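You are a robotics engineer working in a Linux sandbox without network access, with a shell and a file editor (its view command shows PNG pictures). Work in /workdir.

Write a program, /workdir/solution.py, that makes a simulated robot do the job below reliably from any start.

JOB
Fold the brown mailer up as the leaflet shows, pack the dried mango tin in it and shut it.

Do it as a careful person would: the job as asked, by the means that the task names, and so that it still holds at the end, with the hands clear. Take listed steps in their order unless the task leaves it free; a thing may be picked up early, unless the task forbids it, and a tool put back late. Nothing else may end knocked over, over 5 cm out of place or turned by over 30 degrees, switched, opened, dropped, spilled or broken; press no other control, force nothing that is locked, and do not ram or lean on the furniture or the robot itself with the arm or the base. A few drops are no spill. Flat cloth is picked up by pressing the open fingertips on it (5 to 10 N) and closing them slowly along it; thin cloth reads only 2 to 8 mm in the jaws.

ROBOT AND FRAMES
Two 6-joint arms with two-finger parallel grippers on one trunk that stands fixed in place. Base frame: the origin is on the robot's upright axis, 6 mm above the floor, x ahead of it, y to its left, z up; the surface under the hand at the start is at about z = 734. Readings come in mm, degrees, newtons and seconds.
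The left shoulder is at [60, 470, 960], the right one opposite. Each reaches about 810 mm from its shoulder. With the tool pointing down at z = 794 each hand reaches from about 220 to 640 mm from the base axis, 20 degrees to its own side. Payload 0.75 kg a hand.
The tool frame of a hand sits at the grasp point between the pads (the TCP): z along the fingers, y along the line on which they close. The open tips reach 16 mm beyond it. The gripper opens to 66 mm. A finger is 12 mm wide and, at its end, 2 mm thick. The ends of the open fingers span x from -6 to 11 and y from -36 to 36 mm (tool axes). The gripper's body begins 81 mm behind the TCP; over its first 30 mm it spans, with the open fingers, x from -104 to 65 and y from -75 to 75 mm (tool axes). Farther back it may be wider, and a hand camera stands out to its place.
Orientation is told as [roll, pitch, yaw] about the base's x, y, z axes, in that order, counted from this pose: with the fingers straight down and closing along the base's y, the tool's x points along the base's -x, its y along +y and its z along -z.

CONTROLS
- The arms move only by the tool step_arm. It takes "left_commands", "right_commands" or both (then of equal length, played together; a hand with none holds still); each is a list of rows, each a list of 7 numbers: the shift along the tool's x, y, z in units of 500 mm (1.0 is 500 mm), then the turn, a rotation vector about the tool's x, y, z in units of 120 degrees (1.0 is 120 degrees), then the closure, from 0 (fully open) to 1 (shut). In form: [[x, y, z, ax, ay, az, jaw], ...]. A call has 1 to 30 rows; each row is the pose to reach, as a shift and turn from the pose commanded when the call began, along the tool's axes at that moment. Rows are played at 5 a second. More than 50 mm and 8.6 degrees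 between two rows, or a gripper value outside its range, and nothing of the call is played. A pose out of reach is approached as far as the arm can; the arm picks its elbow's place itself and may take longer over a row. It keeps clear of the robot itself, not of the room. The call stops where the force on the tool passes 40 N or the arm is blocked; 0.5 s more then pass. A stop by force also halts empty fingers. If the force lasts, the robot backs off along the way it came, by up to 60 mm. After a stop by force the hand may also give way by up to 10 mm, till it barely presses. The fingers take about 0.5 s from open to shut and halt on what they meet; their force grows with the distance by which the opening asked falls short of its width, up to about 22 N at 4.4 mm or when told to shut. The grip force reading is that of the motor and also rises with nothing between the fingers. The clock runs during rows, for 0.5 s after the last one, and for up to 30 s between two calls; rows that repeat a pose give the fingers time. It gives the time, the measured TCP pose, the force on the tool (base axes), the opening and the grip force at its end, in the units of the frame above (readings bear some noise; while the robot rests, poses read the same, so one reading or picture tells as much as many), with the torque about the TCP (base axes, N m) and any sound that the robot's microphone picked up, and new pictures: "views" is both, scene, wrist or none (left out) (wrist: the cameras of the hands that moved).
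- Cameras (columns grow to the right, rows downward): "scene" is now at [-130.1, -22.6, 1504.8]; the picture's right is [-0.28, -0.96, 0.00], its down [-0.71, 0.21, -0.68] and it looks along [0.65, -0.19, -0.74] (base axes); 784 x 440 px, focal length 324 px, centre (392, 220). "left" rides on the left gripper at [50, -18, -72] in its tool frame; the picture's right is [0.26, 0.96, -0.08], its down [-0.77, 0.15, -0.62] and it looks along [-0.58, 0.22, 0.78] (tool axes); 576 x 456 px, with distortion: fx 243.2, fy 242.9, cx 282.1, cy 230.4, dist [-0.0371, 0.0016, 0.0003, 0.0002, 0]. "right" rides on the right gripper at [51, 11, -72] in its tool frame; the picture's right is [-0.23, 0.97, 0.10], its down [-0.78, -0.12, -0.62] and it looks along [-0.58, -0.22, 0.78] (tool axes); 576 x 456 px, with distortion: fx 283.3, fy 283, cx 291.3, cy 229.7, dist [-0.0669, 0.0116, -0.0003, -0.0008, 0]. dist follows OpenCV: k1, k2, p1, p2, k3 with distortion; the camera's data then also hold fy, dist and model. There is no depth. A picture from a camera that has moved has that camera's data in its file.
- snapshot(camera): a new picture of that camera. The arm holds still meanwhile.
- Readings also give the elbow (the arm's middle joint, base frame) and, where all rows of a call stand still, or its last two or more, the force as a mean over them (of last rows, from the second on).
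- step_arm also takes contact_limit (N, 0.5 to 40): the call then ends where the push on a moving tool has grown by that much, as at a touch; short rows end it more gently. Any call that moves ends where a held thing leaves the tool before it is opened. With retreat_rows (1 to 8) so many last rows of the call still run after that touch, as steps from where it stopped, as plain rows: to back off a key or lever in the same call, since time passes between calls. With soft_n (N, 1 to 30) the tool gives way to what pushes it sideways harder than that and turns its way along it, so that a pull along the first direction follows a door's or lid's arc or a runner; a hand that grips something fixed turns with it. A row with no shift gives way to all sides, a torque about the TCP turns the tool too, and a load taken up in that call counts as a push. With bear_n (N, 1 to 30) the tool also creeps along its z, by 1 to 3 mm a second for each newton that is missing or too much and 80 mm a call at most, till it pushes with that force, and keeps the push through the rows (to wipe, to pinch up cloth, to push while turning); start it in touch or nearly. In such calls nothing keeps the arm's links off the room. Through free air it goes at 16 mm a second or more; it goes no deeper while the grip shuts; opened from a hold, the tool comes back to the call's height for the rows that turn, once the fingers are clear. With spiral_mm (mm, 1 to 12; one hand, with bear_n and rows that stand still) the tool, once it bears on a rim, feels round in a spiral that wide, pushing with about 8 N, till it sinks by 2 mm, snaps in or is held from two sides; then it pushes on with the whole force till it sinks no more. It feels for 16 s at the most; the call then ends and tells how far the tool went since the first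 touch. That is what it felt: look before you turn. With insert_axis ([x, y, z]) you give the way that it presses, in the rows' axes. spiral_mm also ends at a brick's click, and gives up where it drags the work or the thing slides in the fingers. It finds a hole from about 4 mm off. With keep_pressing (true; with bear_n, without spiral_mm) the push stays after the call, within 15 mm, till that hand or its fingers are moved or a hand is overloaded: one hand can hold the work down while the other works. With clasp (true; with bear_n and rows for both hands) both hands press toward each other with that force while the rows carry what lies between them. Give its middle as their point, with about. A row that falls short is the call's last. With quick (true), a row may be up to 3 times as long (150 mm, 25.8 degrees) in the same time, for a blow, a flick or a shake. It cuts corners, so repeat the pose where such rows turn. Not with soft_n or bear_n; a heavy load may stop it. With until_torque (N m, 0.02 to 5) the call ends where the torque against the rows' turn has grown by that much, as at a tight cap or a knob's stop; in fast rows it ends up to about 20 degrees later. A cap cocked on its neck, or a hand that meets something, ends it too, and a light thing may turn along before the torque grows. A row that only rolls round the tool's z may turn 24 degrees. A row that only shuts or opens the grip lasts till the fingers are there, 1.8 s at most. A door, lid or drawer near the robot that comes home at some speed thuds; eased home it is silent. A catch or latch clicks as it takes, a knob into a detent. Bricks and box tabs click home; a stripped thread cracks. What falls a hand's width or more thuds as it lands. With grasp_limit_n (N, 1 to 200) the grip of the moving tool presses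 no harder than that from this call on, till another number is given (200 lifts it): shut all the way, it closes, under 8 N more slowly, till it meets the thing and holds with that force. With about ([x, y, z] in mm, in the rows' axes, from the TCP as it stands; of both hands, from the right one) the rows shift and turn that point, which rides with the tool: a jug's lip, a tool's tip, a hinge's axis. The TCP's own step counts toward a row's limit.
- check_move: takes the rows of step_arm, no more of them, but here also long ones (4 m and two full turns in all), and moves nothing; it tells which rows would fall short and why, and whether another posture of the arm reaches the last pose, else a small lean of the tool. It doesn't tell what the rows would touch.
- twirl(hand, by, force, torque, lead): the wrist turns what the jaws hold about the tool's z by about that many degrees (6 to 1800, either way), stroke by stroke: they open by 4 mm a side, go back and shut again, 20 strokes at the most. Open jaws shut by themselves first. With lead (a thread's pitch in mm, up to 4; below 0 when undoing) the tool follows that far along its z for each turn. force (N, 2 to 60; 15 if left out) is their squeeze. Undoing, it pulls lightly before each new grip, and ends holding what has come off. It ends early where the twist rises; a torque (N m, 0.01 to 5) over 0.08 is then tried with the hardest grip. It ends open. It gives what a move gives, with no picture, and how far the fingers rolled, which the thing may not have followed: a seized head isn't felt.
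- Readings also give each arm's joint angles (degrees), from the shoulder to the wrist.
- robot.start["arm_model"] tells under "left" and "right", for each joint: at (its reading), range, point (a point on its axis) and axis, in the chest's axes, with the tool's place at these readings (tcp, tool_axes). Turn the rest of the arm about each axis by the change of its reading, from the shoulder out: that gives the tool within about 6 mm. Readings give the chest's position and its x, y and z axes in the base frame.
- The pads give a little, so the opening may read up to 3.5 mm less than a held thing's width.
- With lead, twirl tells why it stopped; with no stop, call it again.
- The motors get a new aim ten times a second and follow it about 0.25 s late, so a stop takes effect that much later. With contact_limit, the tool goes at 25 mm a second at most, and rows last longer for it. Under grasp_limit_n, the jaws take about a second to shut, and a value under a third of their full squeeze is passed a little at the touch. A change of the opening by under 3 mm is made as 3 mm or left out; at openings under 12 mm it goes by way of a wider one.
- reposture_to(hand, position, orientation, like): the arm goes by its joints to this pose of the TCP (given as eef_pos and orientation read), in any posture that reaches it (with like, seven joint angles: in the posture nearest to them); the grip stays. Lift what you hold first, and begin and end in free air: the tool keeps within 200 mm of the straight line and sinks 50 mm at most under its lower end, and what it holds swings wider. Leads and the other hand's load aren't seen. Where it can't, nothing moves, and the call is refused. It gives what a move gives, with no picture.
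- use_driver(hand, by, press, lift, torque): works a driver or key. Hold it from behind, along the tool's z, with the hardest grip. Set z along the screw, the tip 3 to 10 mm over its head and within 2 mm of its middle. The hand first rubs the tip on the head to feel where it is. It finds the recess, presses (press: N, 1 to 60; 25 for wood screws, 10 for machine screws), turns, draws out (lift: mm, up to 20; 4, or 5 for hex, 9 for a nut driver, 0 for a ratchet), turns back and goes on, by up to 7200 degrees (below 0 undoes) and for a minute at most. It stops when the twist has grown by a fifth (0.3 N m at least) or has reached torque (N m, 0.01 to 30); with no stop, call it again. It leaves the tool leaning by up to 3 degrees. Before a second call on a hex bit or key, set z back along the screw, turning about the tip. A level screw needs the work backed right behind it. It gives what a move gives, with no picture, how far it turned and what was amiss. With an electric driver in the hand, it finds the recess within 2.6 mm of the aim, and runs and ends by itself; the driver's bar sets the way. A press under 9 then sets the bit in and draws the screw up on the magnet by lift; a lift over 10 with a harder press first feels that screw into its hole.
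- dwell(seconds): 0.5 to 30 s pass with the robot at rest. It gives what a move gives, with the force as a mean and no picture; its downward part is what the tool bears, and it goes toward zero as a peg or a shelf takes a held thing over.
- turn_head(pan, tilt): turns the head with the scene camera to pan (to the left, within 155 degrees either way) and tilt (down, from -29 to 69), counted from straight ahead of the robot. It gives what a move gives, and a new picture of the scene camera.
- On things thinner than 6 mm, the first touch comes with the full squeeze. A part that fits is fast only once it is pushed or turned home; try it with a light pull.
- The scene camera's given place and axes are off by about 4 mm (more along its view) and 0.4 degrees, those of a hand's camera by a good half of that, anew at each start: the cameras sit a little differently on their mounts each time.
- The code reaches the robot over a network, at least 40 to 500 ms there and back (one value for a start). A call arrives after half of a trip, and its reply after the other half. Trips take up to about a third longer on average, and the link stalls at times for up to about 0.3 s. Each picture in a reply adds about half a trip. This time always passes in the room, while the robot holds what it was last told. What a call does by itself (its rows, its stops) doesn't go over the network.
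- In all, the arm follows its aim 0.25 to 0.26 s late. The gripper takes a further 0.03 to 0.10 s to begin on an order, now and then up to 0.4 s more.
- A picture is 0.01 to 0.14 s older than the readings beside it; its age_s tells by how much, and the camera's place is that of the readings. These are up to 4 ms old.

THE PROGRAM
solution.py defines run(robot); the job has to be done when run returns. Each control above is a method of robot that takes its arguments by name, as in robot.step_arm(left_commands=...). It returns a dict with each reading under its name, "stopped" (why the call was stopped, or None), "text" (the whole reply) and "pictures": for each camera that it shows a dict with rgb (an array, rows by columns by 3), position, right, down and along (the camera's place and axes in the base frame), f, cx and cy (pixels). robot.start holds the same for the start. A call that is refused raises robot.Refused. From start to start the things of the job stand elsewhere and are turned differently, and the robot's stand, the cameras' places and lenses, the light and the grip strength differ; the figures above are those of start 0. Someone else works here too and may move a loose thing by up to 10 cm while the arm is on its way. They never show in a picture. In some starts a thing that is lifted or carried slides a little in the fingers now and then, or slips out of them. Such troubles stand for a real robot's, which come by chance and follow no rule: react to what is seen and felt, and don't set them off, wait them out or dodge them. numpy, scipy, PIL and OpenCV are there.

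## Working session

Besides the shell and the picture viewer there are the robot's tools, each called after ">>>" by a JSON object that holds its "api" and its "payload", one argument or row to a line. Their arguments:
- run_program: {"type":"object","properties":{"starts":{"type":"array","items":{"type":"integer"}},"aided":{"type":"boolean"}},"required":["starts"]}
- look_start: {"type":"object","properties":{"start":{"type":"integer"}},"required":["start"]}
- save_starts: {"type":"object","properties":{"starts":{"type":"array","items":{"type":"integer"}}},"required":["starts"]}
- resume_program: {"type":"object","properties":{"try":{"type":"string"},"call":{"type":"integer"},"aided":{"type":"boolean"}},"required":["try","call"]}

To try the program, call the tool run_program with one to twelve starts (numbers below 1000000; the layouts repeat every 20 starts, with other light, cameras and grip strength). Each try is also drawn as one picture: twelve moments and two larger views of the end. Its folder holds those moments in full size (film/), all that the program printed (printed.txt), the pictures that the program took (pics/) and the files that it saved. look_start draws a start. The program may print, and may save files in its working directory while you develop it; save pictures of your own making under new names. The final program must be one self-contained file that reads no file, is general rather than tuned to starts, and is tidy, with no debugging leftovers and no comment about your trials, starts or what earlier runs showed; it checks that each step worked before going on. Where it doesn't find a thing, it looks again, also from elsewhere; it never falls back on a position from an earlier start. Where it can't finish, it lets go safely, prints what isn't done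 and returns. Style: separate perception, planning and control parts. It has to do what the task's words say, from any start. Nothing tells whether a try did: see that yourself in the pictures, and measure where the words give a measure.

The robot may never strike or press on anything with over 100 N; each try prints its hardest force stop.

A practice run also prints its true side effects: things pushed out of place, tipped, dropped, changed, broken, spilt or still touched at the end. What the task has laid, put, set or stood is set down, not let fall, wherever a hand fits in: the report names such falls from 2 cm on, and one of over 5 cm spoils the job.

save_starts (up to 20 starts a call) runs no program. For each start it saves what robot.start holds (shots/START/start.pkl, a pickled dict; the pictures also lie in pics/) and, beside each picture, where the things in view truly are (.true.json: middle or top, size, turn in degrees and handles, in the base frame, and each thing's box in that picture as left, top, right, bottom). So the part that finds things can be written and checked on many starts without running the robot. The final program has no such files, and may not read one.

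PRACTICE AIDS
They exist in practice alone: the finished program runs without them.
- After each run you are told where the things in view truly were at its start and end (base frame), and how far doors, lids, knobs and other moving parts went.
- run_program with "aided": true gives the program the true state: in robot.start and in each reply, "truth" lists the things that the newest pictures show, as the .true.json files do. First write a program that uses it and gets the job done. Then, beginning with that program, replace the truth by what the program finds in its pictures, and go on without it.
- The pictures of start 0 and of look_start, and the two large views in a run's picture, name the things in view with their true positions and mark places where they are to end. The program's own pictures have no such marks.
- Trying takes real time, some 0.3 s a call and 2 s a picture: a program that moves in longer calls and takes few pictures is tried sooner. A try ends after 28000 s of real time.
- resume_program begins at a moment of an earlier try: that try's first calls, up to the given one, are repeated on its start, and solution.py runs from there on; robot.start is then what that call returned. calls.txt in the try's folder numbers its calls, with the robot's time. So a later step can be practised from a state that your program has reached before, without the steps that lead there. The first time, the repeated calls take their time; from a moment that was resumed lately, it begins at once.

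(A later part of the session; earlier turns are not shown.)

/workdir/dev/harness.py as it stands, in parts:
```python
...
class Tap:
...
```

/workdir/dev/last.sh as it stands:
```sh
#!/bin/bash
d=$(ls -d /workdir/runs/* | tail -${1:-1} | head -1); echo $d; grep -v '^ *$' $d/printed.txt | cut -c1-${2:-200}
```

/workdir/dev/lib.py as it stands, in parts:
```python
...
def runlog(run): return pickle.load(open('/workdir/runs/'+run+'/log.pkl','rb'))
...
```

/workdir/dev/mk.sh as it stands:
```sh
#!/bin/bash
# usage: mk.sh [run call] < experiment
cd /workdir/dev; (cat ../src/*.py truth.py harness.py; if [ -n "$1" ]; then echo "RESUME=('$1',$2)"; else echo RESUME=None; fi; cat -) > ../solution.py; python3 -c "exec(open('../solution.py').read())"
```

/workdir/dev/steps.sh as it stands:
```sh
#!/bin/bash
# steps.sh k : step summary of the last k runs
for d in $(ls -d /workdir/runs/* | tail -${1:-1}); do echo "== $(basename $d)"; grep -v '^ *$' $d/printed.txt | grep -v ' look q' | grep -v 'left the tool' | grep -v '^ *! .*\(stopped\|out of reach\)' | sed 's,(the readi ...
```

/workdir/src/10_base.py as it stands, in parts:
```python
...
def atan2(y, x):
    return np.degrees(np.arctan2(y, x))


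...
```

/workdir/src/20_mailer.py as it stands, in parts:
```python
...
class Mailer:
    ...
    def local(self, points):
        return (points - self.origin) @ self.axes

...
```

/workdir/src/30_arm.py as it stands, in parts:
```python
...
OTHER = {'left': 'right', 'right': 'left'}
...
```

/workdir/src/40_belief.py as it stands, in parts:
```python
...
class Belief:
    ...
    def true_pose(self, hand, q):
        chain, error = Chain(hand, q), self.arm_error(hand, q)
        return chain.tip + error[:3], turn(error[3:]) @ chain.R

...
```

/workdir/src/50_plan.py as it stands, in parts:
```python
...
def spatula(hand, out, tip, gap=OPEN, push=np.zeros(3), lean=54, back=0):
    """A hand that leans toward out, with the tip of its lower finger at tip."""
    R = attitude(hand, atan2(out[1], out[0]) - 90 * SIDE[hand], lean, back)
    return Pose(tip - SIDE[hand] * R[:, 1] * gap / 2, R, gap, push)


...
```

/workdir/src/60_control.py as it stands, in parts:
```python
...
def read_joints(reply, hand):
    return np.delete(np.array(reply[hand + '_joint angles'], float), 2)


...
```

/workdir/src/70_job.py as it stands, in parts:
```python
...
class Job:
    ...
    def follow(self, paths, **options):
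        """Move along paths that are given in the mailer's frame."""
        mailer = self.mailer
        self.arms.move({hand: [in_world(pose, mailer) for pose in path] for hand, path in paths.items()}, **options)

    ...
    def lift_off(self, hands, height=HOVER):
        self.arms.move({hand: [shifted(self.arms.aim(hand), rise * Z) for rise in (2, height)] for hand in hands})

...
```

```bash
cd /workdir && cat src/45_find.py; cat dev/harness.py 2>/dev/null; cat dev/lib.py dev/crop.py dev/sub.py
```

```text
# ======================================================================================
# Perception: finding things from scratch
# ======================================================================================
TABLE_HEIGHT = 740
CELL = 5
MAP_X, MAP_Y = np.arange(50, 1100, CELL), np.arange(-750, 800, CELL)
TIN = np.array([120, 56, 34.])
TIN_BOX = np.array([[[-.5, -.5, 0], [.5, .5, 1]]]) * TIN
LEAFLET = np.array([[(0, -210, -50), (195, 210, 130)], [(45, -210, 130), (150, 210, 270)]], float)
FINGER_EDGES = np.array([[(-13.6, 2.3, -25), (-4.85, 0, 0)], [(-4.85, 0, 0), (4.85, 0, 0)],
                         [(4.85, 2.5, 0), (9.9, 13.3, -25)]])


def grown(mask, radius):
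    return cv2.dilate(np.uint8(mask), cv2.getStructuringElement(cv2.MORPH_ELLIPSE, (2 * radius + 1,) * 2)) > 0


def map_points(height):
    return grid(MAP_X, MAP_Y, [height]).reshape(len(MAP_X), len(MAP_Y), 3)


def from_above(view, height):
    """The picture's log colours on the map of the table, and which cells it shows."""
    points = map_points(height)
    return sample(view.logs, view.project(points)), view.sees(points.reshape(-1, 3)).reshape(points.shape[:2])


def find_fingers(view, belief, reply):
    """Learn where the camera sits on its hand from the outline of the open fingers."""
    hand, shares = view.name, np.linspace(.15, .85, 8)[:, None]
    edges = FINGER_EDGES + Y * reply[hand + '_width'] / 2
    edges = np.vstack([edges, edges * [1, -1, 1]])
    local = (edges[:, :1] + (edges[:, 1:] - edges[:, :1]) * shares).reshape(-1, 3)
    R = tool_axes(reply[hand + '_orientation'])
    points = reply[hand + '_eef_pos'] + (local + TIP) @ R.T
    view.correct(np.zeros(6))
    along = view.project(points + .01 * np.repeat(edges[:, 1] - edges[:, 0], 8, 0) @ R.T) - view.project(points)
    normals = unit(along)[:, ::-1] * [1, -1] * np.sign(local[:, 1:2])
    shift = np.zeros(3)
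    for step, blur in ((2, 2.), (.5, 1.), (.15, 1.)):
        trials = shift + grid(*[np.arange(-4, 5) * step] * 3)
        rise = dot(sample(slopes(view.lightness, blur), view.project(points - (trials @ R.T)[:, None])), normals)
        scores = np.tanh(rise * 5 * blur).mean(1) - .002 * dot(trials, trials) / 2.5 ** 2
        shift = trials[scores.argmax()]
    if scores.max() > .3:
        H = np.zeros((3, len(belief.x)))
        H[:, belief.part[hand, 'mount']] = R.T @ view.matrix[:3, belief.part[hand, 'mount']]
        belief.absorb(H, np.eye(3) / .5 ** 2, (shift - H @ belief.x) / .5 ** 2)
    return scores.max() > .3


def redder_than_table(view, height, margin):
    """A map that is 1 where the picture is clearly redder than the table, -1 on the table, 0 if unknown."""
    logs, seen = from_above(view, height)
    seen &= logs[..., 1] < max(view.logs[..., 1].max() - .05, np.median(logs[seen, 1]) + .1)
    redness = logs[..., 0] - logs[..., 1]
    ahead = seen & (norm(map_points(0) - [420, 0, 0], axis=-1) < 350)
    return np.clip((redness - np.percentile(redness[ahead], 25)) / margin - 1, -1, 1) * seen


def match_shape(scores, yaws, template):
    """The x, y and yaw at which a template, a function of points in its own frame, best fits a map."""
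    window, best = grid(*[np.arange(-60, 61) * CELL] * 2, [0]).reshape(121, 121, 3), (-np.inf,)
    for yaw in yaws:
        fits = cv2.matchTemplate(np.float32(np.pad(scores, 60)), np.float32(template(window @ about(Z, yaw))),
                                 cv2.TM_CCORR)
        row, column = np.unravel_index(fits.argmax(), fits.shape)
        best = max(best, (fits.max(), MAP_X[row], MAP_Y[column], yaw))
    return np.array(best[1:], float)


def find_blank(view, height):
    def template(points):
        shape = panel_at(points) < 255
        inner, outer = shape & grown(~shape, 5), ~shape & grown(shape, 5)
        return shape / shape.sum() + inner / inner.sum() - 2 * outer / outer.sum()

    return match_shape(redder_than_table(view, height, .08), range(-180, 180, 3), template)


def find_leaflet(view, height, table, blank, yaw):
    """The middle of the leaflet's lower edge, and the direction in which it leans back."""
    def template(points):
        back, aside = points[..., 0], abs(points[..., 1])
        sheet = (back > 0) & (aside < LEAFLET[0, 1, 1])
        return sheet * (.3 + (back < 50)) - (~sheet & (abs(back) < 50) & (aside < 270))

    scores = np.where(blank, -1, redder_than_table(view, height, .05)) * table
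    return match_shape(scores, yaw + np.arange(-24, 25, 2), template)


def on_table(place, height, points):
    """Where points of a thing lie that stands at place: x, y, yaw."""
    return points @ np.swapaxes(about(Z, place[..., 2]), -1, -2) + (place * [1, 1, 0] + Z * height)[..., None, :]


def tin_corners(place, height):
    return on_table(place, height, grid([-.5, .5], [-.5, .5], [0, 1]) * TIN)


def tin_scores(view, places, height, orange, blur):
    """How well a tin at each place fits: a fall in redness round its outline, and orange on its sides."""
    feet = np.vstack([grid(np.linspace(-48, 48, 7), [-28, 28], [0]), grid([-60, 60], np.linspace(-18, 18, 4), [0])])
    outward = np.trunc(feet / TIN * 2)
    feet, outward = on_table(places, height, feet), on_table(places * Z, 0, outward)
    facing = np.maximum(dot(unit(view.eye - feet), outward), 0)
    rim = feet + Z * TIN[2] * (facing == 0)[..., None]
    pixels = view.project(rim)
    normals = unit(view.project(rim + np.cross(Z, outward)) - pixels)[..., ::-1] * [-1, 1]
    outline = view.edge_strength(pixels, normals, np.array(True), blur, contrast=2)
    sides = sum(sample(orange, view.project(feet + Z * z)) for z in (8, 24)) / 2
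    label = sample(orange, view.project(on_table(places, height, grid([-40, 0, 40], [-12, 12], [TIN[2]]))))
    return outline.mean(1) + .3 * dot(sides, facing) / (facing.sum(1) + .5) - .6 * label.mean(1)


def orange_spots(view, height, allowed):
    """How orange each pixel is, and the places over allowed cells of the map that are most so."""
    rgb, cells = view.rgb / view.white, map_points(height + TIN[2] / 2)[allowed]
    orange = 1.5 * rgb[..., 0] - .5 * rgb[..., 1] - 1.7 * rgb[..., 2]
    pixels, spots = view.project(cells), []
    strength = sample(cv2.GaussianBlur(orange, (0, 0), 1), pixels[:, None])[:, 0] * view.inside(pixels)
    top = max(strength.max(), .15)
    while len(spots) < 3 and strength.max() > max(.05, .3 * top):
        spots.append(cells[strength.argmax()] * [1, 1, 0])
        strength[norm((cells - spots[-1])[:, :2], axis=1) < 130] = 0
    return np.clip(orange / top, 0, 1), spots


def find_tin(views, height, allowed):
    """x, y and yaw of the tin, or None."""
    oranges, spots = zip(*(orange_spots(view, height, allowed) for view in views))

    def best_near(place, step, count):
        trials = place + grid(*[np.arange(-count, count + 1) * step] * 3) * [1, 1, 1.3]
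        middle, total, weight = place * [1, 1, 0] + Z * height, np.zeros(len(trials)), .1
        for view, orange in zip(views, oranges):
            pixel = norm(middle - view.eye) / view.data['f']
            share = view.sees(tin_corners(place, height)).mean() * 3 / max(pixel, 1)
            if share:
                total += share * tin_scores(view, trials, height, orange, max(1., round(.6 * step / pixel)))
                weight += share
        return total.max() / weight, tuple(trials[total.argmax()])

    found = [best_near(np.array(best_near(spot, 9, 7)[1]), 2.5, 4) for spot in sum(spots, [])]
    score, place = best_near(np.array(max(found)[1]), .7, 4) if found else (0, None)
    return np.array(place) if score > .4 else None


def table_top(votes):
    """The turned rectangle of the map that holds the most votes, its far long side left open, and its yaw."""
    cells, best = map_points(0)[::2, ::2].reshape(-1, 3), (-np.inf,)
    for yaw in np.arange(-90, 90, 1.5):
        bins = np.int32((cells @ about(Z, yaw))[:, :2] / 10 + 150.5)
        table = np.bincount(bins @ [300, 1], votes[::2, ::2].ravel(), 300 * 300).reshape(300, 300)
        sums = np.cumsum(np.cumsum(table, 0), 1)
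        sums = sums[50:] - sums[:-50]
        totals = sums - np.minimum.accumulate(sums, 1)
        front, left = np.unravel_index(totals.argmax(), totals.shape)
        best = max(best, (totals.max(), yaw, front + 1, sums[front, :left + 1].argmin() + 1, left + 1))
    _, yaw, front, right, left = best
    bins = map_points(0) @ about(Z, yaw) / 10 + 150.5
    return (bins[..., 0] >= front) & (bins[..., 1] >= right) & (bins[..., 1] < left), yaw


class Site:
    """Where the table top is, and where the leaflet stands on it."""

    def __init__(self, views, mailer):
        height = mailer.origin[2]
        blank = panel_at(mailer.local(map_points(height))) < 255
        votes = sum(self.table_votes(view, height, blank) * (1 if view.name == 'scene' else .3) for view in views)
        near = norm(map_points(0) - [250, 0, 0], axis=-1) < 650
        table, yaw = table_top((np.where(blank, 0, votes) - .02) * near)
        self.leaflet = find_leaflet(next(view for view in views if view.name == 'scene'), height, table, blank, yaw)
        inner, outer = (cv2.distanceTransform(np.uint8(part), cv2.DIST_L2, 5) for part in (table, ~table))
        self.depth = np.clip(inner - outer, -200, 200) * CELL
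        self.free = table & near & (self.from_leaflet(map_points(0), 0) > 20) & (MAP_X[:, None] < 700)

    @staticmethod
    def table_votes(view, height, blank):
        """1 where the map has the tint of the table round the blank, -1 where not, 0 in glare or hidden."""
        logs, seen = from_above(view, height)
        logs = cv2.GaussianBlur(logs, (0, 0), 1)
        tint, ring = logs[..., ::2] - logs[..., 1:2], seen & grown(blank, 16) & ~grown(blank, 3)
        if ring.sum() < 200:
            return 0
        ring &= tint[..., 0] < np.percentile(tint[ring, 0], 60)
        unlike = norm((tint - np.median(tint[ring], 0)) / [.09, .12], axis=-1)
        light = logs[..., 1] - np.median(logs[ring, 1])
        votes = np.clip(3 - 3 * np.maximum(unlike, -light / .6), -1, 1)
        return np.where(light > .05, np.maximum(votes, 0), votes) * seen

    def inland(self, points):
        """How far points lie inside the table's edge."""
        cells = (points[..., 1::-1] - [MAP_Y[0], MAP_X[0]]) / CELL
        return sample(self.depth, cells.reshape(-1, 1, 2)).reshape(points.shape[:-1])

    def from_leaflet(self, points, height):
        return box_distance((points - np.r_[self.leaflet[:2], height]) @ about(Z, self.leaflet[2]), LEAFLET)


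# ---------------- development harness (not part of the final program)
import pickle,os,sys,traceback,time
from copy import deepcopy
class Tap:
    verbose=False
    def __init__(s,robot,n=0): s._r=robot; s.start=robot.start; s.Refused=robot.Refused; s.n=n; s.log={}; s.keep(robot.start); s.job=None
    def keep(s,r): s.last=r; s.log[s.n]={**{k:v for k,v in r.items() if k not in('pictures','arm_model')},'v2':1,'pics':list(r.get('pictures') or [])}
    def snap(s):
        j=s.job
        if j:
            b=dict(j.belief.__dict__); b['P']=b['P'].copy(); b['x']=b['x'].copy(); b['last_tip']=dict(b['last_tip']); b['site']=b['site'] and b['site'].__dict__
            s.log[s.n]['state']=(b,{h:deepcopy(d.__dict__) for h,d in j.arms.drives.items()},{k:(('M',v.state) if isinstance(v,Mailer) else ('V',deepcopy(v))) for k,v in j.__dict__.items() if k not in('robot','belief','arms','eyes','plan') and not callable(v)})
    def __getattr__(s,name):
        def f(**k):
            s.snap(); quiet=k.get('views')
            if Tap.verbose==2 and name=='step_arm' and not quiet: k['views']='scene'
            r=getattr(s._r,name)(**k); s.n+=1; s.keep(r); s.log[s.n]['call']=(name,k)
            for l in r['text'].split('\n'):
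                if any(w in l for w in('sound','heard','leant','out of reach','stopped','click')): print('   !',s.n,l[:170])
            if Tap.verbose and name=='step_arm' and not quiet:
                j=s.job; m=j.mailer
                def one(h):
                    p,R=j.belief.true_pose(h,read_joints(r,h)); w=r[h+'_width']; I=lambda v:','.join(str(int(round(x))) for x in v)
                    e=(p-j.belief.true_pose(h,s.aims[h])[0])@m.axes if h in s.__dict__.get('aims',{}) else 0*p
                    return f"{h[0]}({I(m.local(p+SIDE[h]*R[:,1]*w/2))})e({I(e)})w{w:.0f} F({I(np.array(r[h+'_wrist_force'])@m.axes)})"
                note(*[one(h) for h in HANDS if h+'_commands' in k ])
            return r
        return f
TAP=None
_rows=Drive.rows
def _rw(self,steps):
    if TAP and len(steps): TAP.__dict__.setdefault('aims',{})[self.hand]=steps[-1][0]
    return _rows(self,steps)
Drive.rows=_rw
def note(*a):
    print(f"#{TAP.n} {TAP.last['time']:.0f}s",*a,'|',true_text(TAP.last))
def belief_text(m): return f"[{m.origin[0]:.0f} {m.origin[1]:.0f} {m.origin[2]+1.5:.0f} y{wrap(m.yaw):.0f}] "+' '.join(f'{short(n)}{m[n]:.0f}' if m[n]>0 else f'{short(n)}({m[n]:.0f})' for n in list(PANEL)[1:] if abs(m[n])>2)
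_track=Eyes.track
def _tr(self,*a,**k):
    try: f=_track(self,*a,**k)
    except Setback as e: note('LOOK FAILED',e); raise
    note(f'look q{f.quality:.2f}',belief_text(self.belief.mailer)); return f
Eyes.track=_tr
_att=Job.attempt
def _at(self,step):
    print(f'STEP #{TAP.n} {TAP.last["time"]:.0f}s {step.name}'); _att(self,step)
    m=self.mailer; a=true_angles(TAP.last)
    print('  =>',true_text(TAP.last) if a else belief_text(m),'WRONG '*any(abs(m[n]-a[n])>9 for n in a)+' '.join(f'{short(n)}{m[n]:.0f}' for n in a if abs(m[n]-a[n])>9))
Job.attempt=_at
def restore(j,log,n):
    b,_,o=log[n]['state']; d=log[n-(0 if 'v2' in log[n] else 1)]['state'][1]; j.belief.__dict__.update(deepcopy(b))
    if b['site']: j.belief.site=Site.__new__(Site); j.belief.site.__dict__.update(b['site'])
    for h in HANDS:
        j.arms.drives[h].__dict__.update(d[h])
        if log[n]['stopped'] and 'v2' not in log[n]: j.arms.drives[h].anchor(log[n])
    for k,(t,v) in o.items(): setattr(j,k,Mailer(v) if t=='M' else v)
def run(robot):
    global TAP
    np.set_printoptions(suppress=True,precision=1,linewidth=200)
    TAP=Tap(robot,RESUME[1] if RESUME else 0)
    try:
        j=TAP.job=Job(TAP)
        if RESUME: restore(j,pickle.load(open(f'/workdir/runs/{RESUME[0]}/log.pkl','rb')),RESUME[1])
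        main(j)
    except Exception: print(''.join(l+'\n' for l in traceback.format_exc().split('\n')[4:] if '^^' not in l))
    TAP.snap(); pickle.dump(TAP.log,open('log.pkl','wb')); print(' '*2500)
# loads the sources for offline work
import glob,pickle,json,sys,os,time
for _f in sorted(glob.glob('/workdir/src/*.py')): exec(compile(open(_f).read(),_f,'exec'))
np.set_printoptions(suppress=True,precision=2,linewidth=200)
exec(open('/workdir/dev/truth.py').read())
def overlay(view,mailer,scale=1):
    im=np.clip(view.rgb[...,::-1]*230/view.white,0,255).astype('u1').copy(); e=Edges(view,mailer)
    im=cv2.resize(im,None,fx=scale,fy=scale,interpolation=cv2.INTER_CUBIC)
    for p,r in zip(e.pixels,e.rim): cv2.circle(im,tuple(np.round((p+.5)*scale-.5).astype(int)),1,(255,0,0) if r else (0,0,255),-1)
    return im if view.name=='scene' else im[::-1,::-1].copy()
def tile(ims,cols,out='/tmp/m.png',scale=1,names=None):
    ims=[cv2.resize(i,None,fx=scale,fy=scale,interpolation=cv2.INTER_AREA) for i in ims]
    H=max(i.shape[0] for i in ims);W=max(i.shape[1] for i in ims); M=np.zeros((-(-len(ims)//cols)*H,cols*W,3),'u1')
    for k,i in enumerate(ims):
        if names: cv2.putText(i,str(names[k]),(3,14),0,.5,(0,0,255),1)
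        M[k//cols*H:k//cols*H+i.shape[0],k%cols*W:k%cols*W+i.shape[1]]=i
    cv2.imwrite(out,M)
def shot(i):
    s=pickle.load(open(f'/workdir/shots/{i}/start.pkl','rb')); t=json.load(open(f'/workdir/shots/{i}/pics/000_scene.true.json'))
    s['truth']=t if isinstance(t,list) else t['things']; return s
def loadpic(f):
    p=json.load(open(f[:-4]+'.json')); p={k:(np.array(v) if isinstance(v,list) else v) for k,v in p.items()}
    p['rgb']=cv2.imread(f)[...,::-1].copy(); return p
@lru_cache(4)
def runlog(run): return pickle.load(open('/workdir/runs/'+run+'/log.pkl','rb'))
def reply(run,n):
    d='/workdir/runs/'+run; L=runlog(run); r=dict(L[n]); r['pictures']={c:loadpic(sorted(glob.glob(f'{d}/pics/*_{c}.png'),key=lambda f:int(os.path.basename(f).split('_')[0]))[-sum(c in L[k]['pics'] for k in L if k>=n)]) for c in r['pics']}; return r
def job_at(run,n):
    """the job as it was after call n had been dealt with"""
    g={}; src=open('/workdir/dev/harness.py').read(); i=src.index('def restore'); k=src.index('def run')
    from copy import deepcopy; globals()['deepcopy']=deepcopy; exec(src[i:k],globals())
    r=reply(run,n)
    class R: start=r
    j=Job(R); restore(j,pickle.load(open('/workdir/runs/'+run+'/log.pkl','rb')),n); return j
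exec(open('/workdir/dev/truth.py').read())
def clearance(hand,pose,mailer,skip=()):
    """nearest card to fingers and to body; pose in the mailer's frame"""
    own=mailer.unplaced(); k=np.r_[FACE_PANEL,EDGE_PANEL]; pts=own.locate(k,np.vstack([FACE_POINT,EDGE_POINT]))
    keep=~np.isin(k,[PANEL[n] for n in skip])&(pts[:,2]>6); k=k[keep]; q=(pts[keep]-pose.p)@pose.R; B=hand_boxes(hand,round(pose.gap)); out=''
    for name,b in (('fing',B[:8]),('body',B[8:])):
        d=box_distance(q,b); i=d.argmin(); out+=f' {name} {d[i]:.0f} {short(list(PANEL)[k[i]])}'
    return out
# crop.py run cam half n n n ... : crops round the fingertips (or mailer for scene)
exec(open('/workdir/dev/lib.py').read())
run,cam,half=sys.argv[1],sys.argv[2],int(sys.argv[3]); ims=[]
for n in sys.argv[4:]:
    r=reply(run,int(n)); v=View(cam,r,Belief()); im=r['pictures'][cam]['rgb'][...,::-1].copy()
    if cam=='scene': c=v.project(r['state'][0]['x'][:3]+40*Z+about(Z,r['state'][0]['x'][3])@[0,40,0])
    else: ch=Chain(cam,read_joints(r,cam)); c=v.project(ch.tip+ch.R[:,1]*SIDE[cam]*r[cam+'_width']/2)
    im=cv2.getRectSubPix(im,(2*half,int(1.5*half)),tuple(map(float,c.round()+.5))); im=cv2.resize(im,(380,285),interpolation=cv2.INTER_CUBIC)
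    ims.append(im if cam=='scene' else im[::-1,::-1].copy())
tile(ims,4,names=sys.argv[4:])
def sub(f,a,b):
    f='/workdir/src/'+[x for x in __import__('os').listdir('/workdir/src') if x.startswith(str(f))][0]
    s=open(f).read(); assert s.count(a)==1,(f,a,s.count(a)); open(f,'w').write(s.replace(a,b,1))
def redef(f,head,new):
    """replace the def/class that starts with head (incl. its indentation)"""
    import re
    f='/workdir/src/'+[x for x in __import__('os').listdir('/workdir/src') if x.startswith(str(f))][0]
    L=open(f).read().split('\n'); I=[i for i,l in enumerate(L) if l.startswith(head)]; assert len(I)==1,(head,I); i=I[0]
    ind=len(head)-len(head.lstrip()); j=i+1
    while j<len(L) and (not L[j].strip() or len(L[j])-len(L[j].lstrip())>ind): j+=1
    while not L[j-1].strip(): j-=1
    if not new:
        while j<len(L) and not L[j].strip(): j+=1
    open(f,'w').write('\n'.join(L[:i]+(new.strip('\n').split('\n') if new else [])+L[j:]))
```

```bash
cd /workdir && dev/steps.sh 4 | cut -c1-260; cat dev/truth.py; cat dev/tr.py; cat dev/e_side.py
```

```text
== 071_start1
#3 7s put tin aside => [432 305 738 y150 t0] 
#17 46s lay blank straight => [414 100 738 y161 t0] 
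#26 70s lay blank straight => [380 75 738 y175 t0] 
#34 91s get lid off table => [382 89 738 y175 t0] ba8 
#53 145s crease tuck => [384 88 738 y175 t0] ba8 tu65 
#62 171s raise front and back walls => [386 89 738 y175 t0] fr87 ba78 li(-17) tu54 fe-(-10) be-(-6) fe+(-10) be+(-6) 
#81 243s turn tray to face robot => [371 7 738 y-93 t0] tu54 fe-(-10) be-(-6) fe+(-10) be+(-6) 
#88 281s fold right front ear in => [374 3 738 y-92 t0] tu54 fe-(-10) be-(-6) fe+91 be+(-6) 
#99 318s fold right back ear in => [377 0 738 y-92 t0] tu54 fe-(-10) be-(-6) fe+91 be+83 
#110 355s fold left front ear in => [379 2 738 y-92 t0] tu54 fe-91 be-(-6) fe+91 be+83 
#121 393s fold left back ear in => [379 2 738 y-92 t0] tu54 fe-91 be-89 fe+91 be+83 
#132 430s get left side off table => [368 0 738 y-93 t0] tu54 fe-91 be-89 o-16 fe+91 be+83 
#144 464s roll left side over and lock it FAIL tabs do not click into their slots.#156 517s LOOK FAILED mailer is not where it should be | [369 7 789 y-86 t63] fr87 ba74 fe-89 o-52 t-42 i-62 fe+91 be+83 File "solution.py", line 1957, in main j.complete() File 
== 071_start5
#3 6s put tin aside FAIL tin has been moved. => [377 143 748 y-20 t0] 
#8 31s put tin aside => [377 143 748 y-20 t0] 
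#24 68s lay blank straight => [413 -62 748 y-4 t0] 
#32 90s get lid off table => [399 -108 748 y-3 t0] li8 
#59 165s crease tuck => [400 -109 748 y-3 t0] li8 tu63 
#68 191s raise front and back walls => [406 -115 748 y-4 t0] fr89 ba78 li(-9) tu49 fe-(-17) fe+(-17) 
#87 257s turn tray to face robot => [371 -6 748 y-88 t0] tu49 fe-(-17) fe+(-17) 
#94 295s fold right front ear in => [372 -8 748 y-88 t0] tu49 fe-(-17) fe+89 
#105 331s fold right back ear in => [372 -8 748 y-88 t0] tu49 fe-(-17) fe+89 be+87 
#116 368s fold left front ear in => [375 -11 748 y-89 t0] tu49 fe-90 fe+89 be+87 
#127 406s fold left back ear in => [376 -10 748 y-89 t0] tu49 fe-90 be-88 fe+89 be+87 
#138 443s get left side off table => [366 -11 748 y-89 t0] tu49 fe-90 be-88 o-17 fe+89 be+87 
#150 476s roll left side over and lock it FAIL tabs do not click into their slots. => [365 -12 748 y-88 t0] tu49 fe-90 be-90 o-90 t-70 i-108 fe+90 be+87 WRONG i-66
#162 529s roll left side over and lock it FAIL tabs do not click into their slots. => [363 -19 748 y-88 t0] tu49 fe-90 be-90 o-90 t-76 i-103 fe+89 be+87 WRONG t-90 i-91
#174 597s roll left side over and lock it ! 182 heard: click, click => [360 -20 748 y-87 t0] tu49 fe-90 be-90 o-90 t-95 i-85 fe+89 be+87 
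#187 670s get right side off table => [360 -17 748 y-86 t0] li(-9) tu49 be-90 o-90 t-94 i-85 fe+89 be+87 o+19 
#199 708s roll right side over and lock it ! 207 heard: click, click => [361 -17 748 y-85 t0] li(-9) tu49 be-90 o-90 t-92 i-87 fe+90 be+90 o+90 t+93 i+86 
#213 770s fold left wing => [362 -14 748 y-84 t0] li(-10) tu49 be-90 w-92 o-90 t-92 i-87 fe+90 be+90 o+90 t+93 i+86 
#227 830s fold right wing => [364 -21 748 y-85 t0] li(-10) tu49 be-90 w-92 o-90 t-92 i-87 fe+90 be+90 w+91 o+90 t+93 i+86 
#241 870s pack tin FAIL tin is not to be seen. => [364 -21 748 y-85 t0] li(-10) tu49 be-90 w-92 o-90 t-92 i-87 fe+90 be+90 w+91 o+90 t+93 i+86 
#246 887s pack tin File "solution.py", line 1957, in main j.complete() File "solution.py", line 1843, in complete self.attempt(step) File "solution.py", line 1932, in _at print(f'STEP #{TAP.n} {TAP.last["time"]:.0f}s {step.name}'); _att(self,step) File "soluti
== 071_start6
#3 6s put tin aside => [338 115 746 y-112 t0] 
#15 41s lay blank straight => [377 66 746 y-168 t0] 
#23 62s lay blank straight => [376 66 746 y-177 t0] 
#31 81s get lid off table => [359 116 746 y-178 t0] ba5 li3 
#58 156s crease tuck => [360 115 746 y-179 t0] ba6 li4 tu67 
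#67 182s raise front and back walls FAIL move was stopped in row 10 (right hand): force on tool passed its limit at 40 N  => [364 152 746 y174 t0] fr85 ba74 li(-8) tu52 fe-(-7) fe+(-7) 
#87 250s turn tray to face robot => [368 12 746 y-92 t0] tu52 fe-(-7) fe+(-7) 
#94 288s fold right front ear in => [370 10 746 y-92 t0] tu52 fe-(-7) fe+91 
#105 323s fold right back ear in => [372 7 746 y-92 t0] tu52 fe-(-7) fe+90 be+85 
#116 360s fold left front ear in => [373 9 746 y-92 t0] tu52 fe-92 fe+90 be+85 
#127 402s fold left back ear in => [374 8 746 y-92 t0] tu52 fe-92 be-85 fe+90 be+85 
#138 439s get left side off table => [361 7 746 y-93 t0] tu52 fe-92 be-85 o-18 fe+90 be+85 
#150 473s roll left side over and lock it ! 158 heard: click, click => [326 7 746 y-90 t0] tu52 fe-90 be-90 o-90 t-93 i-86 fe+90 be+85 
#163 528s turn tray to face robot => [363 1 746 y-90 t0] tu52 fe-90 be-90 o-90 t-93 i-86 fe+90 be+85 
#170 564s get right side off table => [360 4 746 y-90 t0] tu52 fe-90 be-90 o-90 t-93 i-86 fe+90 be+85 o+18 
#182 596s roll right side over and lock it ! 190 heard: click, click => [365 4 746 y-89 t0] tu52 fe-90 be-90 o-90 t-92 i-87 fe+90 be+90 o+90 t+93 i+86 
#196 658s fold left wing FAIL move was stopped in row 2 (right hand): force on tool passed its limit at 49 N  => [359 83 746 y-78 t0] fr90 ba90 li(-6) tu52 o-90 t-92 i-87 fe+90 o+90 t+93 i+86 
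#203 685s turn tray to face robot => [373 6 746 y-89 t0] tu52 fe-90 be-90 o-90 t-92 i-87 fe+90 be+90 o+90 t+93 i+86 
#210 718s fold left wing FAIL move was stopped in row 2 (right hand): force on tool passed its limit at 42 N  => [370 86 746 y-78 t0] fr90 ba90 li(-6) tu52 o-90 t-92 i-87 fe+90 o+90 t+93 i+86 
END ['turn tray to face robot', 'fold left wing', 'fold right wing', 'pack tin', 'shut lid']
== 071_start7
#3 5s put tin aside => [455 -21 737 y-146 t0] 
#15 37s lay blank straight => [413 -75 737 y-84 t0] 
#23 57s lay blank straight => [392 -98 737 y-39 t0] 
#31 77s lay blank straight => [395 -108 737 y-24 t0] 
END ['lay blank straight', 'get lid off table', 'crease tuck', 'raise front and back walls', 'turn tray to face robot', 'fold right front ear in', 'fold right back ear in', 'fold left front ear in', 'fold left back ear in', 'get left side off table', 'roll lef
TRUE_NAME={'front wall':'front','back wall':'back','lid':'lid','tuck flap':'tuck'}
for _s,_n in((-1,'left'),(1,'right')):
    TRUE_NAME.update({f'{_n} {a}':(b,_s) for a,b in(('front ear','front ear'),('back ear','back ear'),('lid wing','wing'),('outer wall','outer'),('wall top','top'),('inner wall','inner'))})
def short(n): return n[:2] if isinstance(n,str) else {'front ear':'fe','back ear':'be'}.get(n[0],n[0][0])+'-+'[n[1]>0]
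def true_thing(r,name):
    for t in r.get('truth') or []:
        if t['name']==name: return t
def true_angles(r): return {TRUE_NAME[t['name'][13:]]:t['now'] for t in r.get('truth') or [] if 'now' in t and t['name'][13:] in TRUE_NAME}
def true_pose(r):
    t=true_thing(r,'brown mailer')
    return t and np.array([*t['centre'][:2],t['centre'][2]-1.5,t['yaw']])
def true_text(r):
    t=true_thing(r,'brown mailer'); a=true_angles(r)
    return (f"[{t['centre'][0]:.0f} {t['centre'][1]:.0f} {t['centre'][2]:.0f} y{t['yaw']:.0f} t{t['tilt']:.0f}] " if t else '')+' '.join(f'{short(n)}{a[n]:.0f}' if a[n]>0 else f'{short(n)}({a[n]:.0f})' for n in PANEL if n in a and abs(a[n])>2)
# tr.py run hand a b : lower/outer fingertip in the mailer's frame, per call
exec(open('/workdir/dev/lib.py').read())
run,h=sys.argv[1],sys.argv[2]; L=runlog(run)
for n in range(int(sys.argv[3]),int(sys.argv[4])+1):
    r=L[n]; B=Belief(); B.x=r['state'][0]['x']; m=B.mailer; p,R=B.true_pose(h,read_joints(r,h)); d=r['state'][1][h]; pa,Ra=B.true_pose(h,d['q'])
    print(n,len(r.get('call',(0,{}))[1].get(h+'_commands',[])),'tip',m.local(p+SIDE[h]*R[:,1]*r[h+'_width']/2).round(1),'aim',m.local(pa+SIDE[h]*Ra[:,1]*d['gap']/2).round(1),'F',(np.array(r[h+'_wrist_force'])@m.axes).round(),'q5 %.0f'%read_joints(r,h)[4],true_text(r))
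def main(j):
    self=j; hand='right'; side=1
    loosen,stand,roll=side_paths(hand,side)
    self.approach({hand:shifted(loosen[0],10*Z),'left':squaring_path('left',self.mailer,-side)[0]})
    Tap.verbose=2
    path=squaring_path('left',self.mailer,-side); holder=path[-1]
    for p in path: self.follow({'left':[p]},stride=4)
    self.work(hand,loosen,holder,stride=7)
    self.work(hand,stand,holder,stride=7)
    for p in roll: self.work(hand,[p],holder,stride=4,twist=3)
    self.work(hand,[roll[-1]._replace(push=-10*Z)],holder,pause=4)
    self.work(hand,[roll[-1]._replace(gap=30)],holder,pause=2)
    self.lift_off(HANDS,60)
    self.belief.expect({(n,side):45 for n in ('outer','top','inner')},25)
    self.belief.expect({'front':80,'back':80},8)
    self.stand_back(0*X)
```

```bash
cd /workdir && for a in "071_start1 left 146 153" "071_start5 left 153 159" "071_start5 left 166 171" "071_start5 left 178 183" "071_start5 right 203 208" "071_start6 left 153 159" "071_start6 right 186 191"; do echo "-- $a"; python3 - $a <<'E'
import sys
exec(open('/workdir/dev/lib.py').read())
run,h=sys.argv[1],sys.argv[2]; L=runlog(run)
I=lambda v:','.join(str(int(round(x))) for x in v)
for n in range(int(sys.argv[3]),int(sys.argv[4])+1):
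    r=L[n]; B=Belief(); B.x=r['state'][0]['x']; m=B.mailer; out=[n,len(r.get('call',(0,{}))[1].get(h+'_commands',[]))]
    for hh in (h,OTHER[h]):
        p,R=B.true_pose(hh,read_joints(r,hh)); d=r['state'][1][hh]; pa,Ra=B.true_pose(hh,d['q'])
        z=m.axes.T@R[:,2]; za=m.axes.T@Ra[:,2]
        out+=[hh[0],I(m.local(p)),'aim',I(m.local(pa)),'w%.1f'%r[hh+'_width'],'F',I(np.array(r[hh+'_wrist_force'])@m.axes),'lean %.0f/%.0f'%(atan2(z[0],-z[2]),atan2(za[0],-za[2])),'|']
    print(*out,r.get('heard') or '')
E
done
```

```text
-- 071_start1 left 146 153
146 1 l -226,-18,18 aim -223,-20,20 w6.5 F -1,-3,3 lean 53/54 | r 90,4,75 aim 88,6,75 w49.3 F 7,-5,2 lean -8/-8 | 
147 0 l -226,-18,18 aim -223,-20,20 w6.5 F -1,-3,4 lean 53/54 | r 92,1,41 aim 88,0,43 w23.0 F 0,2,19 lean -8/-8 | 
148 27 l -94,-21,70 aim -93,-20,74 w6.3 F -4,-3,3 lean 53/54 | r 92,1,41 aim 88,0,43 w23.2 F 1,1,17 lean -8/-8 | 
149 19 l -68,-21,29 aim -71,-17,32 w45.2 F -6,-3,3 lean 18/18 | r 91,0,41 aim 88,0,43 w24.1 F 4,-2,14 lean -8/-8 | 
150 13 l -87,-13,7 aim -88,-12,11 w8.5 F -1,-3,2 lean -0/-0 | r 90,0,42 aim 88,0,43 w24.8 F 3,0,13 lean -8/-8 | 
151 20 l -87,-14,6 aim -88,-12,11 w8.5 F 6,3,18 lean -0/-0 | r 89,0,42 aim 88,0,43 w25.2 F 4,-1,12 lean -8/-8 | 
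152 20 l -90,-14,5 aim -88,-12,10 w11.5 F -6,-4,20 lean -10/-10 | r 89,0,42 aim 88,0,43 w26.1 F 3,0,12 lean -8/-8 | 
153 12 l -93,-23,51 aim -81,-27,67 w40.0 F -1,2,-11 lean -13/-10 | r 89,0,42 aim 88,0,43 w26.8 F 6,-1,14 lean -8/-8 | 
-- 071_start5 left 153 159
153 0 l -224,-18,19 aim -223,-19,19 w7.3 F -1,-4,4 lean 54/54 | r 89,1,43 aim 87,0,43 w23.7 F 0,1,21 lean -8/-8 | 
154 28 l -94,-20,73 aim -93,-20,74 w7.3 F -4,-3,3 lean 53/54 | r 88,1,43 aim 87,0,43 w23.7 F 3,-2,19 lean -8/-8 | 
155 19 l -70,-18,32 aim -71,-17,32 w43.6 F -9,-3,6 lean 18/18 | r 87,1,43 aim 87,0,43 w24.8 F 4,0,16 lean -8/-8 | 
156 13 l -85,-13,9 aim -88,-12,11 w8.3 F 0,-2,0 lean 0/0 | r 85,1,44 aim 87,0,43 w25.1 F 2,0,15 lean -8/-8 | 
157 20 l -86,-15,7 aim -88,-12,11 w8.3 F 4,2,19 lean -0/0 | r 84,0,44 aim 87,0,43 w25.2 F 2,1,15 lean -9/-8 | 
158 20 l -88,-15,7 aim -88,-12,10 w11.1 F -9,-8,23 lean -10/-10 | r 84,0,44 aim 87,0,43 w25.3 F 2,0,16 lean -9/-8 | 
159 12 l -81,-27,66 aim -79,-28,69 w39.8 F 0,1,-4 lean -11/-10 | r 84,0,44 aim 87,0,43 w25.4 F 2,-1,16 lean -9/-8 | 
-- 071_start5 left 166 171
166 27 l -92,-23,74 aim -93,-20,74 w6.1 F -4,-3,2 lean 54/54 | r 87,-1,43 aim 87,0,43 w23.9 F 1,1,21 lean -8/-8 | 
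167 19 l -71,-20,29 aim -71,-17,32 w43.4 F -8,-5,4 lean 18/18 | r 83,-1,44 aim 87,0,43 w24.6 F 5,-2,16 lean -9/-8 | 
168 13 l -83,-15,9 aim -88,-12,11 w8.1 F 2,-2,0 lean 0/0 | r 81,-2,43 aim 87,0,43 w25.5 F 0,1,14 lean -9/-8 | 
169 20 l -84,-16,8 aim -88,-12,11 w8.1 F 8,2,20 lean 0/0 | r 81,-2,43 aim 87,0,43 w25.4 F 0,1,13 lean -9/-8 | 
170 20 l -85,-15,8 aim -88,-12,10 w10.9 F -7,-5,22 lean -10/-10 | r 81,-2,43 aim 87,0,43 w25.2 F 0,2,13 lean -9/-8 | 
171 12 l -81,-28,67 aim -77,-28,71 w39.7 F -1,0,-4 lean -10/-10 | r 81,-2,43 aim 87,0,43 w25.5 F -1,2,12 lean -9/-8 | 
-- 071_start5 left 178 183
178 27 l -93,-21,74 aim -93,-20,74 w7.4 F -3,-4,3 lean 54/54 | r 85,-1,43 aim 87,0,43 w24.3 F 1,1,21 lean -8/-8 | 
179 19 l -69,-21,28 aim -71,-17,32 w44.9 F -8,-4,2 lean 18/18 | r 82,-1,44 aim 87,0,43 w25.2 F 3,-1,14 lean -9/-8 | 
180 13 l -85,-12,9 aim -88,-12,11 w8.3 F -2,-2,0 lean 0/0 | r 82,-1,43 aim 87,0,43 w25.6 F 1,0,14 lean -9/-8 | 
181 20 l -85,-14,8 aim -88,-12,11 w8.3 F 6,3,18 lean 0/0 | r 81,-1,43 aim 87,0,43 w25.6 F 2,0,12 lean -9/-8 | 
182 20 l -87,-14,7 aim -88,-12,10 w11.0 F -9,-5,23 lean -10/-10 | r 81,-1,43 aim 87,0,43 w25.4 F 2,0,13 lean -9/-8 | click, click
183 30 l -81,0,55 aim -80,0,55 w0.0 F -2,-2,28 lean 45/45 | r 81,-2,43 aim 87,0,43 w25.2 F 1,1,13 lean -9/-8 | 
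-- 071_start5 right 203 208
203 27 r 90,-23,76 aim 93,-20,74 w5.9 F 3,-3,2 lean -55/-54 | l -90,-14,21 aim -87,-16,24 w8.3 F -1,0,12 lean 1/2 | 
204 19 r 67,-20,34 aim 71,-17,32 w44.7 F 7,-4,5 lean -19/-18 | l -91,-13,21 aim -87,-16,24 w8.4 F -5,-1,7 lean 1/2 | 
205 0 r 64,-23,34 aim 71,-17,32 w44.5 F 4,-2,4 lean -19/-18 | l -138,-14,74 aim -137,-16,75 w29.7 F 7,2,-2 lean 2/2 | 
206 13 r 82,-12,15 aim 88,-12,11 w8.7 F 3,-4,8 lean -1/-0 | l -138,-14,75 aim -137,-16,75 w29.7 F 7,3,-1 lean 2/2 | 
207 20 r 83,-12,13 aim 88,-12,11 w8.2 F -2,2,23 lean -1/-0 | l -138,-14,75 aim -137,-16,75 w29.7 F 7,4,-2 lean 2/2 | click, click
208 20 r 85,-13,11 aim 88,-12,10 w9.8 F 5,-3,23 lean 9/10 | l -138,-14,75 aim -137,-16,75 w29.7 F 8,3,-2 lean 2/2 | 
-- 071_start6 left 153 159
153 0 l -223,-22,18 aim -224,-20,20 w7.8 F -1,-4,3 lean 54/54 | r 91,1,42 aim 89,0,43 w23.0 F -1,2,21 lean -8/-8 | 
154 27 l -92,-25,71 aim -93,-20,74 w7.8 F -4,-4,3 lean 53/54 | r 92,1,42 aim 89,0,43 w23.0 F 5,-1,20 lean -8/-8 | 
155 19 l -67,-24,29 aim -71,-17,32 w45.1 F -5,-4,4 lean 18/18 | r 88,0,43 aim 89,0,43 w24.0 F 0,2,13 lean -9/-8 | 
156 13 l -83,-17,10 aim -88,-12,11 w8.4 F -1,-3,4 lean 0/0 | r 87,1,43 aim 89,0,43 w24.6 F 1,3,12 lean -9/-8 | 
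157 20 l -83,-17,9 aim -88,-12,11 w8.4 F 5,3,21 lean 0/0 | r 87,1,43 aim 89,0,43 w24.6 F -1,2,13 lean -9/-8 | 
158 20 l -85,-17,8 aim -88,-12,10 w11.1 F -5,-5,22 lean -10/-10 | r 87,1,43 aim 89,0,43 w24.6 F 0,2,12 lean -9/-8 | click, click
159 30 l -81,-4,56 aim -80,0,55 w0.0 F -7,-7,36 lean 45/45 | r 87,1,42 aim 89,0,43 w24.8 F -2,4,12 lean -9/-8 | 
-- 071_start6 right 186 191
186 28 r 91,-24,75 aim 93,-20,74 w5.9 F 5,-3,3 lean -54/-54 | l -89,-19,21 aim -87,-16,24 w8.4 F -1,0,14 lean 1/2 | 
187 19 r 67,-21,34 aim 71,-17,32 w44.6 F 10,-5,6 lean -19/-18 | l -89,-20,20 aim -87,-16,24 w8.4 F -3,-1,2 lean 1/2 | 
188 0 r 65,-22,34 aim 71,-17,32 w44.6 F 5,-1,3 lean -19/-18 | l -136,-19,75 aim -137,-16,75 w30.5 F 6,4,-2 lean 2/2 | 
189 13 r 85,-13,14 aim 88,-12,11 w8.4 F 5,-3,5 lean -0/0 | l -136,-19,75 aim -137,-16,75 w30.5 F 6,5,-2 lean 2/2 | 
190 20 r 84,-13,13 aim 88,-12,11 w8.4 F -3,2,24 lean -1/0 | l -136,-19,75 aim -137,-16,75 w30.5 F 5,3,-3 lean 2/2 | click, click
191 20 r 86,-14,12 aim 88,-12,10 w10.5 F 8,-5,25 lean 9/10 | l -136,-19,75 aim -137,-16,75 w30.5 F 5,3,-2 lean 2/2 | 
```

```bash
cd /workdir && dev/mk.sh 071_start1 149 <<'E'
def main(j):
    hand='left'; side=-1; out=side*X
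    def astride(*rows):
        return [spatula(hand, out, np.array([(92 if gap else 88) * side, v, z]), gap, -push * out - down * Z, lean, back)
                for v, z, gap, lean, back, push, down in rows]
    Tap.verbose=2
    j.follow({hand:astride((-13, 22, 42, 8, 15, 2, 2))},stride=4,twist=3)
    j.follow({hand:astride((-12, 20, 30, 3, 15, 0, 2))},stride=4,twist=3)
    j.follow({hand:astride((-12, 19, 20, 2, 15, 0, 1))},stride=4,twist=3)
    j.follow({hand:astride((-12, 19, 0, 0, 15, 0, 1))},stride=4,twist=3,grasp_limit_n=10,pause=5)
    j.follow({hand:astride((-12, 15, 0, 0, 15, 0, 10))},stride=2)
    j.follow({hand:astride((-12, 12, 0, 0, 15, 0, 15))},stride=2)
    j.follow({hand:astride((-12, 9, 0, 0, 15, 0, 20))},stride=2)
    j.follow({hand:astride((-12, 9, 0, 0, 15, 0, 20))},stride=2,pause=8)
E
```

```text
(no output)
```

>>> {"api": "resume_program", "payload": {
  "try": "071_start1",
  "call": 149,
  "aided": true
}}

```text
start 1: the program ran to its end; ended at 506 s after 8 calls; force stops 0; side effects: mailer is still touched; mailer right front ear is still touched; mailer right back ear is still touched; mailer left side is still touched; mailer left inner is still touched; picture: runs/072_start1/film.png
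truly, at the start (base frame, mm): brown mailer middle [432.0, 305.0, 738.0], turned 150.0 degrees; dried mango tin middle [296.0, -53.0, 754.0], turned -97.0 degrees; brown mailer inside top [430.0, 302.0, 740.0], turned 150.0 degrees; brown mailer right front ear middle [375.0, 432.0, 738.0], turned to -0.0 degrees (shut 90.0, open 0.0); brown mailer right wall top middle [304.0, 378.0, 738.0], turned to -0.0 degrees (shut 90.0, open 0.0); brown mailer right inner wall middle [278.0, 393.0, 738.0], turned to -0.0 degrees (shut 90.0, open 0.0); brown mailer right outer wall middle [330.0, 363.0, 738.0], turned to -0.0 degrees (shut 90.0, open 0.0); brown mailer front wall middle [473.0, 377.0, 738.0], turned to 0.0 degrees (shut 90.0, open 0.0); brown mailer right back ear middle [294.0, 290.0, 738.0], turned to 0.0 degrees (shut 90.0, open 0.0); brown mailer tuck flap middle [312.0, 95.0, 738.0], turned to -0.0 degrees (shut 90.0, open 0.0); brown mailer back wall middle [391.0, 233.0, 738.0], turned to -0.0 degrees (shut 90.0, open 0.0); brown mailer lid middle [351.0, 162.0, 738.0], turned to -0.0 degrees (shut 90.0, open 0.0); brown mailer left lid wing middle [436.0, 112.0, 738.0], turned to 0.0 degrees (shut 90.0, open 0.0); brown mailer right lid wing middle [264.0, 210.0, 738.0], turned to 0.0 degrees (shut 90.0, open 0.0); brown mailer left front ear middle [570.0, 321.0, 738.0], turned to -0.0 degrees (shut 90.0, open 0.0); brown mailer left outer wall middle [534.0, 247.0, 738.0], turned to -0.0 degrees (shut 90.0, open 0.0)
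truly, at the end (base frame, mm): brown mailer middle [369.0, 3.0, 738.0], turned -92.0 degrees; dried mango tin middle [505.0, -278.0, 754.0], turned -162.0 degrees; brown mailer inside top [373.0, 2.0, 740.0], turned -92.0 degrees; brown mailer left outer wall middle [373.0, 93.0, 765.0], turned to 90.0 degrees (shut 90.0, open 0.0); brown mailer left inner wall middle [373.0, 87.0, 767.0], turned to 107.8 degrees (shut 90.0, open 0.0); brown mailer left wall top middle [373.0, 90.0, 792.0], turned to 72.3 degrees (shut 90.0, open 0.0); brown mailer right front ear middle [334.0, -85.0, 763.0], turned to 87.2 degrees (shut 90.0, open 0.0); brown mailer right back ear middle [399.0, -92.0, 765.0], turned to 75.8 degrees (shut 90.0, open 0.0); brown mailer left back ear middle [406.0, 89.0, 765.0], turned to 89.6 degrees (shut 90.0, open 0.0); brown mailer right outer wall middle [364.0, -115.0, 739.0], turned to 0.8 degrees (shut 90.0, open 0.0); brown mailer right wall top middle [363.0, -145.0, 739.0], turned to -0.0 degrees (shut 90.0, open 0.0); brown mailer right lid wing middle [443.0, -99.0, 844.0], turned to 0.1 degrees (shut 90.0, open 0.0); brown mailer front wall middle [313.0, 5.0, 765.0], turned to 91.5 degrees (shut 90.0, open 0.0); brown mailer right inner wall middle [362.0, -174.0, 739.0], turned to -0.0 degrees (shut 90.0, open 0.0); brown mailer back wall middle [427.0, 0.0, 765.0], turned to 87.1 degrees (shut 90.0, open 0.0); brown mailer left lid wing middle [451.0, 98.0, 844.0], turned to 0.1 degrees (shut 90.0, open 0.0)
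truly, parts that move: brown mailer right front ear turns from 90 (shut) to 0 (open) degrees: -0 at the start, -27 to 172 on the way, 87.2 at the end; brown mailer right wall top turns from 90 (shut) to 0 (open) degrees: -0 at the start, -0 to -0 on the way, -0 at the end; brown mailer right inner wall turns from 90 (shut) to 0 (open) degrees: -0 at the start, -0 to -0 on the way, -0 at the end; brown mailer right outer wall turns from 90 (shut) to 0 (open) degrees: -0 at the start, -0 to 2.1 on the way, 0.8 at the end; brown mailer front wall turns from 90 (shut) to 0 (open) degrees: 0 at the start, 0 to 148.6 on the way, 91.5 at the end; brown mailer right back ear turns from 90 (shut) to 0 (open) degrees: 0 at the start, -19.6 to 160.4 on the way, 75.8 at the end; brown mailer tuck flap turns from 90 (shut) to 0 (open) degrees: -0 at the start, -0.1 to 127.1 on the way, 53.9 at the end; brown mailer back wall turns from 90 (shut) to 0 (open) degrees: -0 at the start, -0 to 145.6 on the way, 87.1 at the end
```

```bash
cd /workdir && dev/last.sh 1 220
```

```text
/workdir/runs/072_start1
#150 493s l(-92,-16,16)e(1,-4,-6)w43 F(-4,-3,3) | [369 0 738 y-92 t0] fr92 ba87 fe-90 be-89 o-86 i-65 fe+89 be+78
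#151 494s l(-92,-15,15)e(-1,-3,-5)w28 F(-4,-4,3) | [369 0 738 y-92 t0] fr92 ba87 fe-89 be-89 o-88 i-80 fe+90 be+78
#152 496s l(-91,-15,14)e(0,-3,-5)w18 F(6,4,-4) | [369 0 738 y-92 t0] fr91 ba87 li(-17) fe-90 be-89 o-89 fe+90 be+78
#153 498s l(-91,-14,15)e(1,-2,-4)w9 F(-2,-4,1) | [369 1 738 y-92 t0] fr92 ba87 li(-17) fe-90 be-90 o-90 fe+88 be+77
#154 500s l(-92,-14,10)e(1,-2,-5)w9 F(5,1,12) | [369 1 738 y-92 t0] fr92 ba87 li(-17) fe-90 be-90 o-90 fe+88 be+77
#155 502s l(-92,-15,4)e(0,-3,-8)w9 F(5,0,13) | [369 3 738 y-92 t0] fr92 ba87 li(-17) fe-90 be-90 o-90 fe+87 be+76
#156 503s l(-92,-15,4)e(0,-4,-5)w9 F(2,-2,23) | [369 3 738 y-92 t0] fr92 ba87 li(-17) fe-90 be-90 o-90 fe+87 be+76
#157 506s l(-92,-15,4)e(0,-4,-5)w9 F(3,-1,22) | [369 3 738 y-92 t0] fr92 ba87 li(-17) fe-90 be-90 o-90 fe+87 be+76
```

```bash
cd /workdir && dev/mk.sh 071_start1 149 <<'E'
def main(j):
    hand='left'; side=-1; out=side*X
    def astride(*rows):
        return [spatula(hand, out, np.array([(92 if gap else 88) * side, v, z]), gap, -push * out - down * Z, lean, back)
                for v, z, gap, lean, back, push, down in rows]
    Tap.verbose=2
    j.follow({hand:astride((-13, 22, 42, 8, 15, 2, 2))},stride=4,twist=3)
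    j.lift_off(['right'],40)
    j.follow({hand:astride((-12, 20, 30, 3, 15, 0, 2))},stride=4,twist=3)
    j.follow({hand:astride((-12, 19, 20, 2, 15, 0, 1))},stride=4,twist=3)
    j.follow({hand:astride((-12, 19, 0, 0, 15, 0, 1))},stride=4,twist=3,grasp_limit_n=10,pause=5)
    j.follow({hand:astride((-12, 15, 0, 0, 15, 0, 10))},stride=2)
    j.follow({hand:astride((-12, 12, 0, 0, 15, 0, 15))},stride=2)
    j.follow({hand:astride((-12, 9, 0, 0, 15, 0, 20))},stride=2)
E
```

```text
(no output)
```

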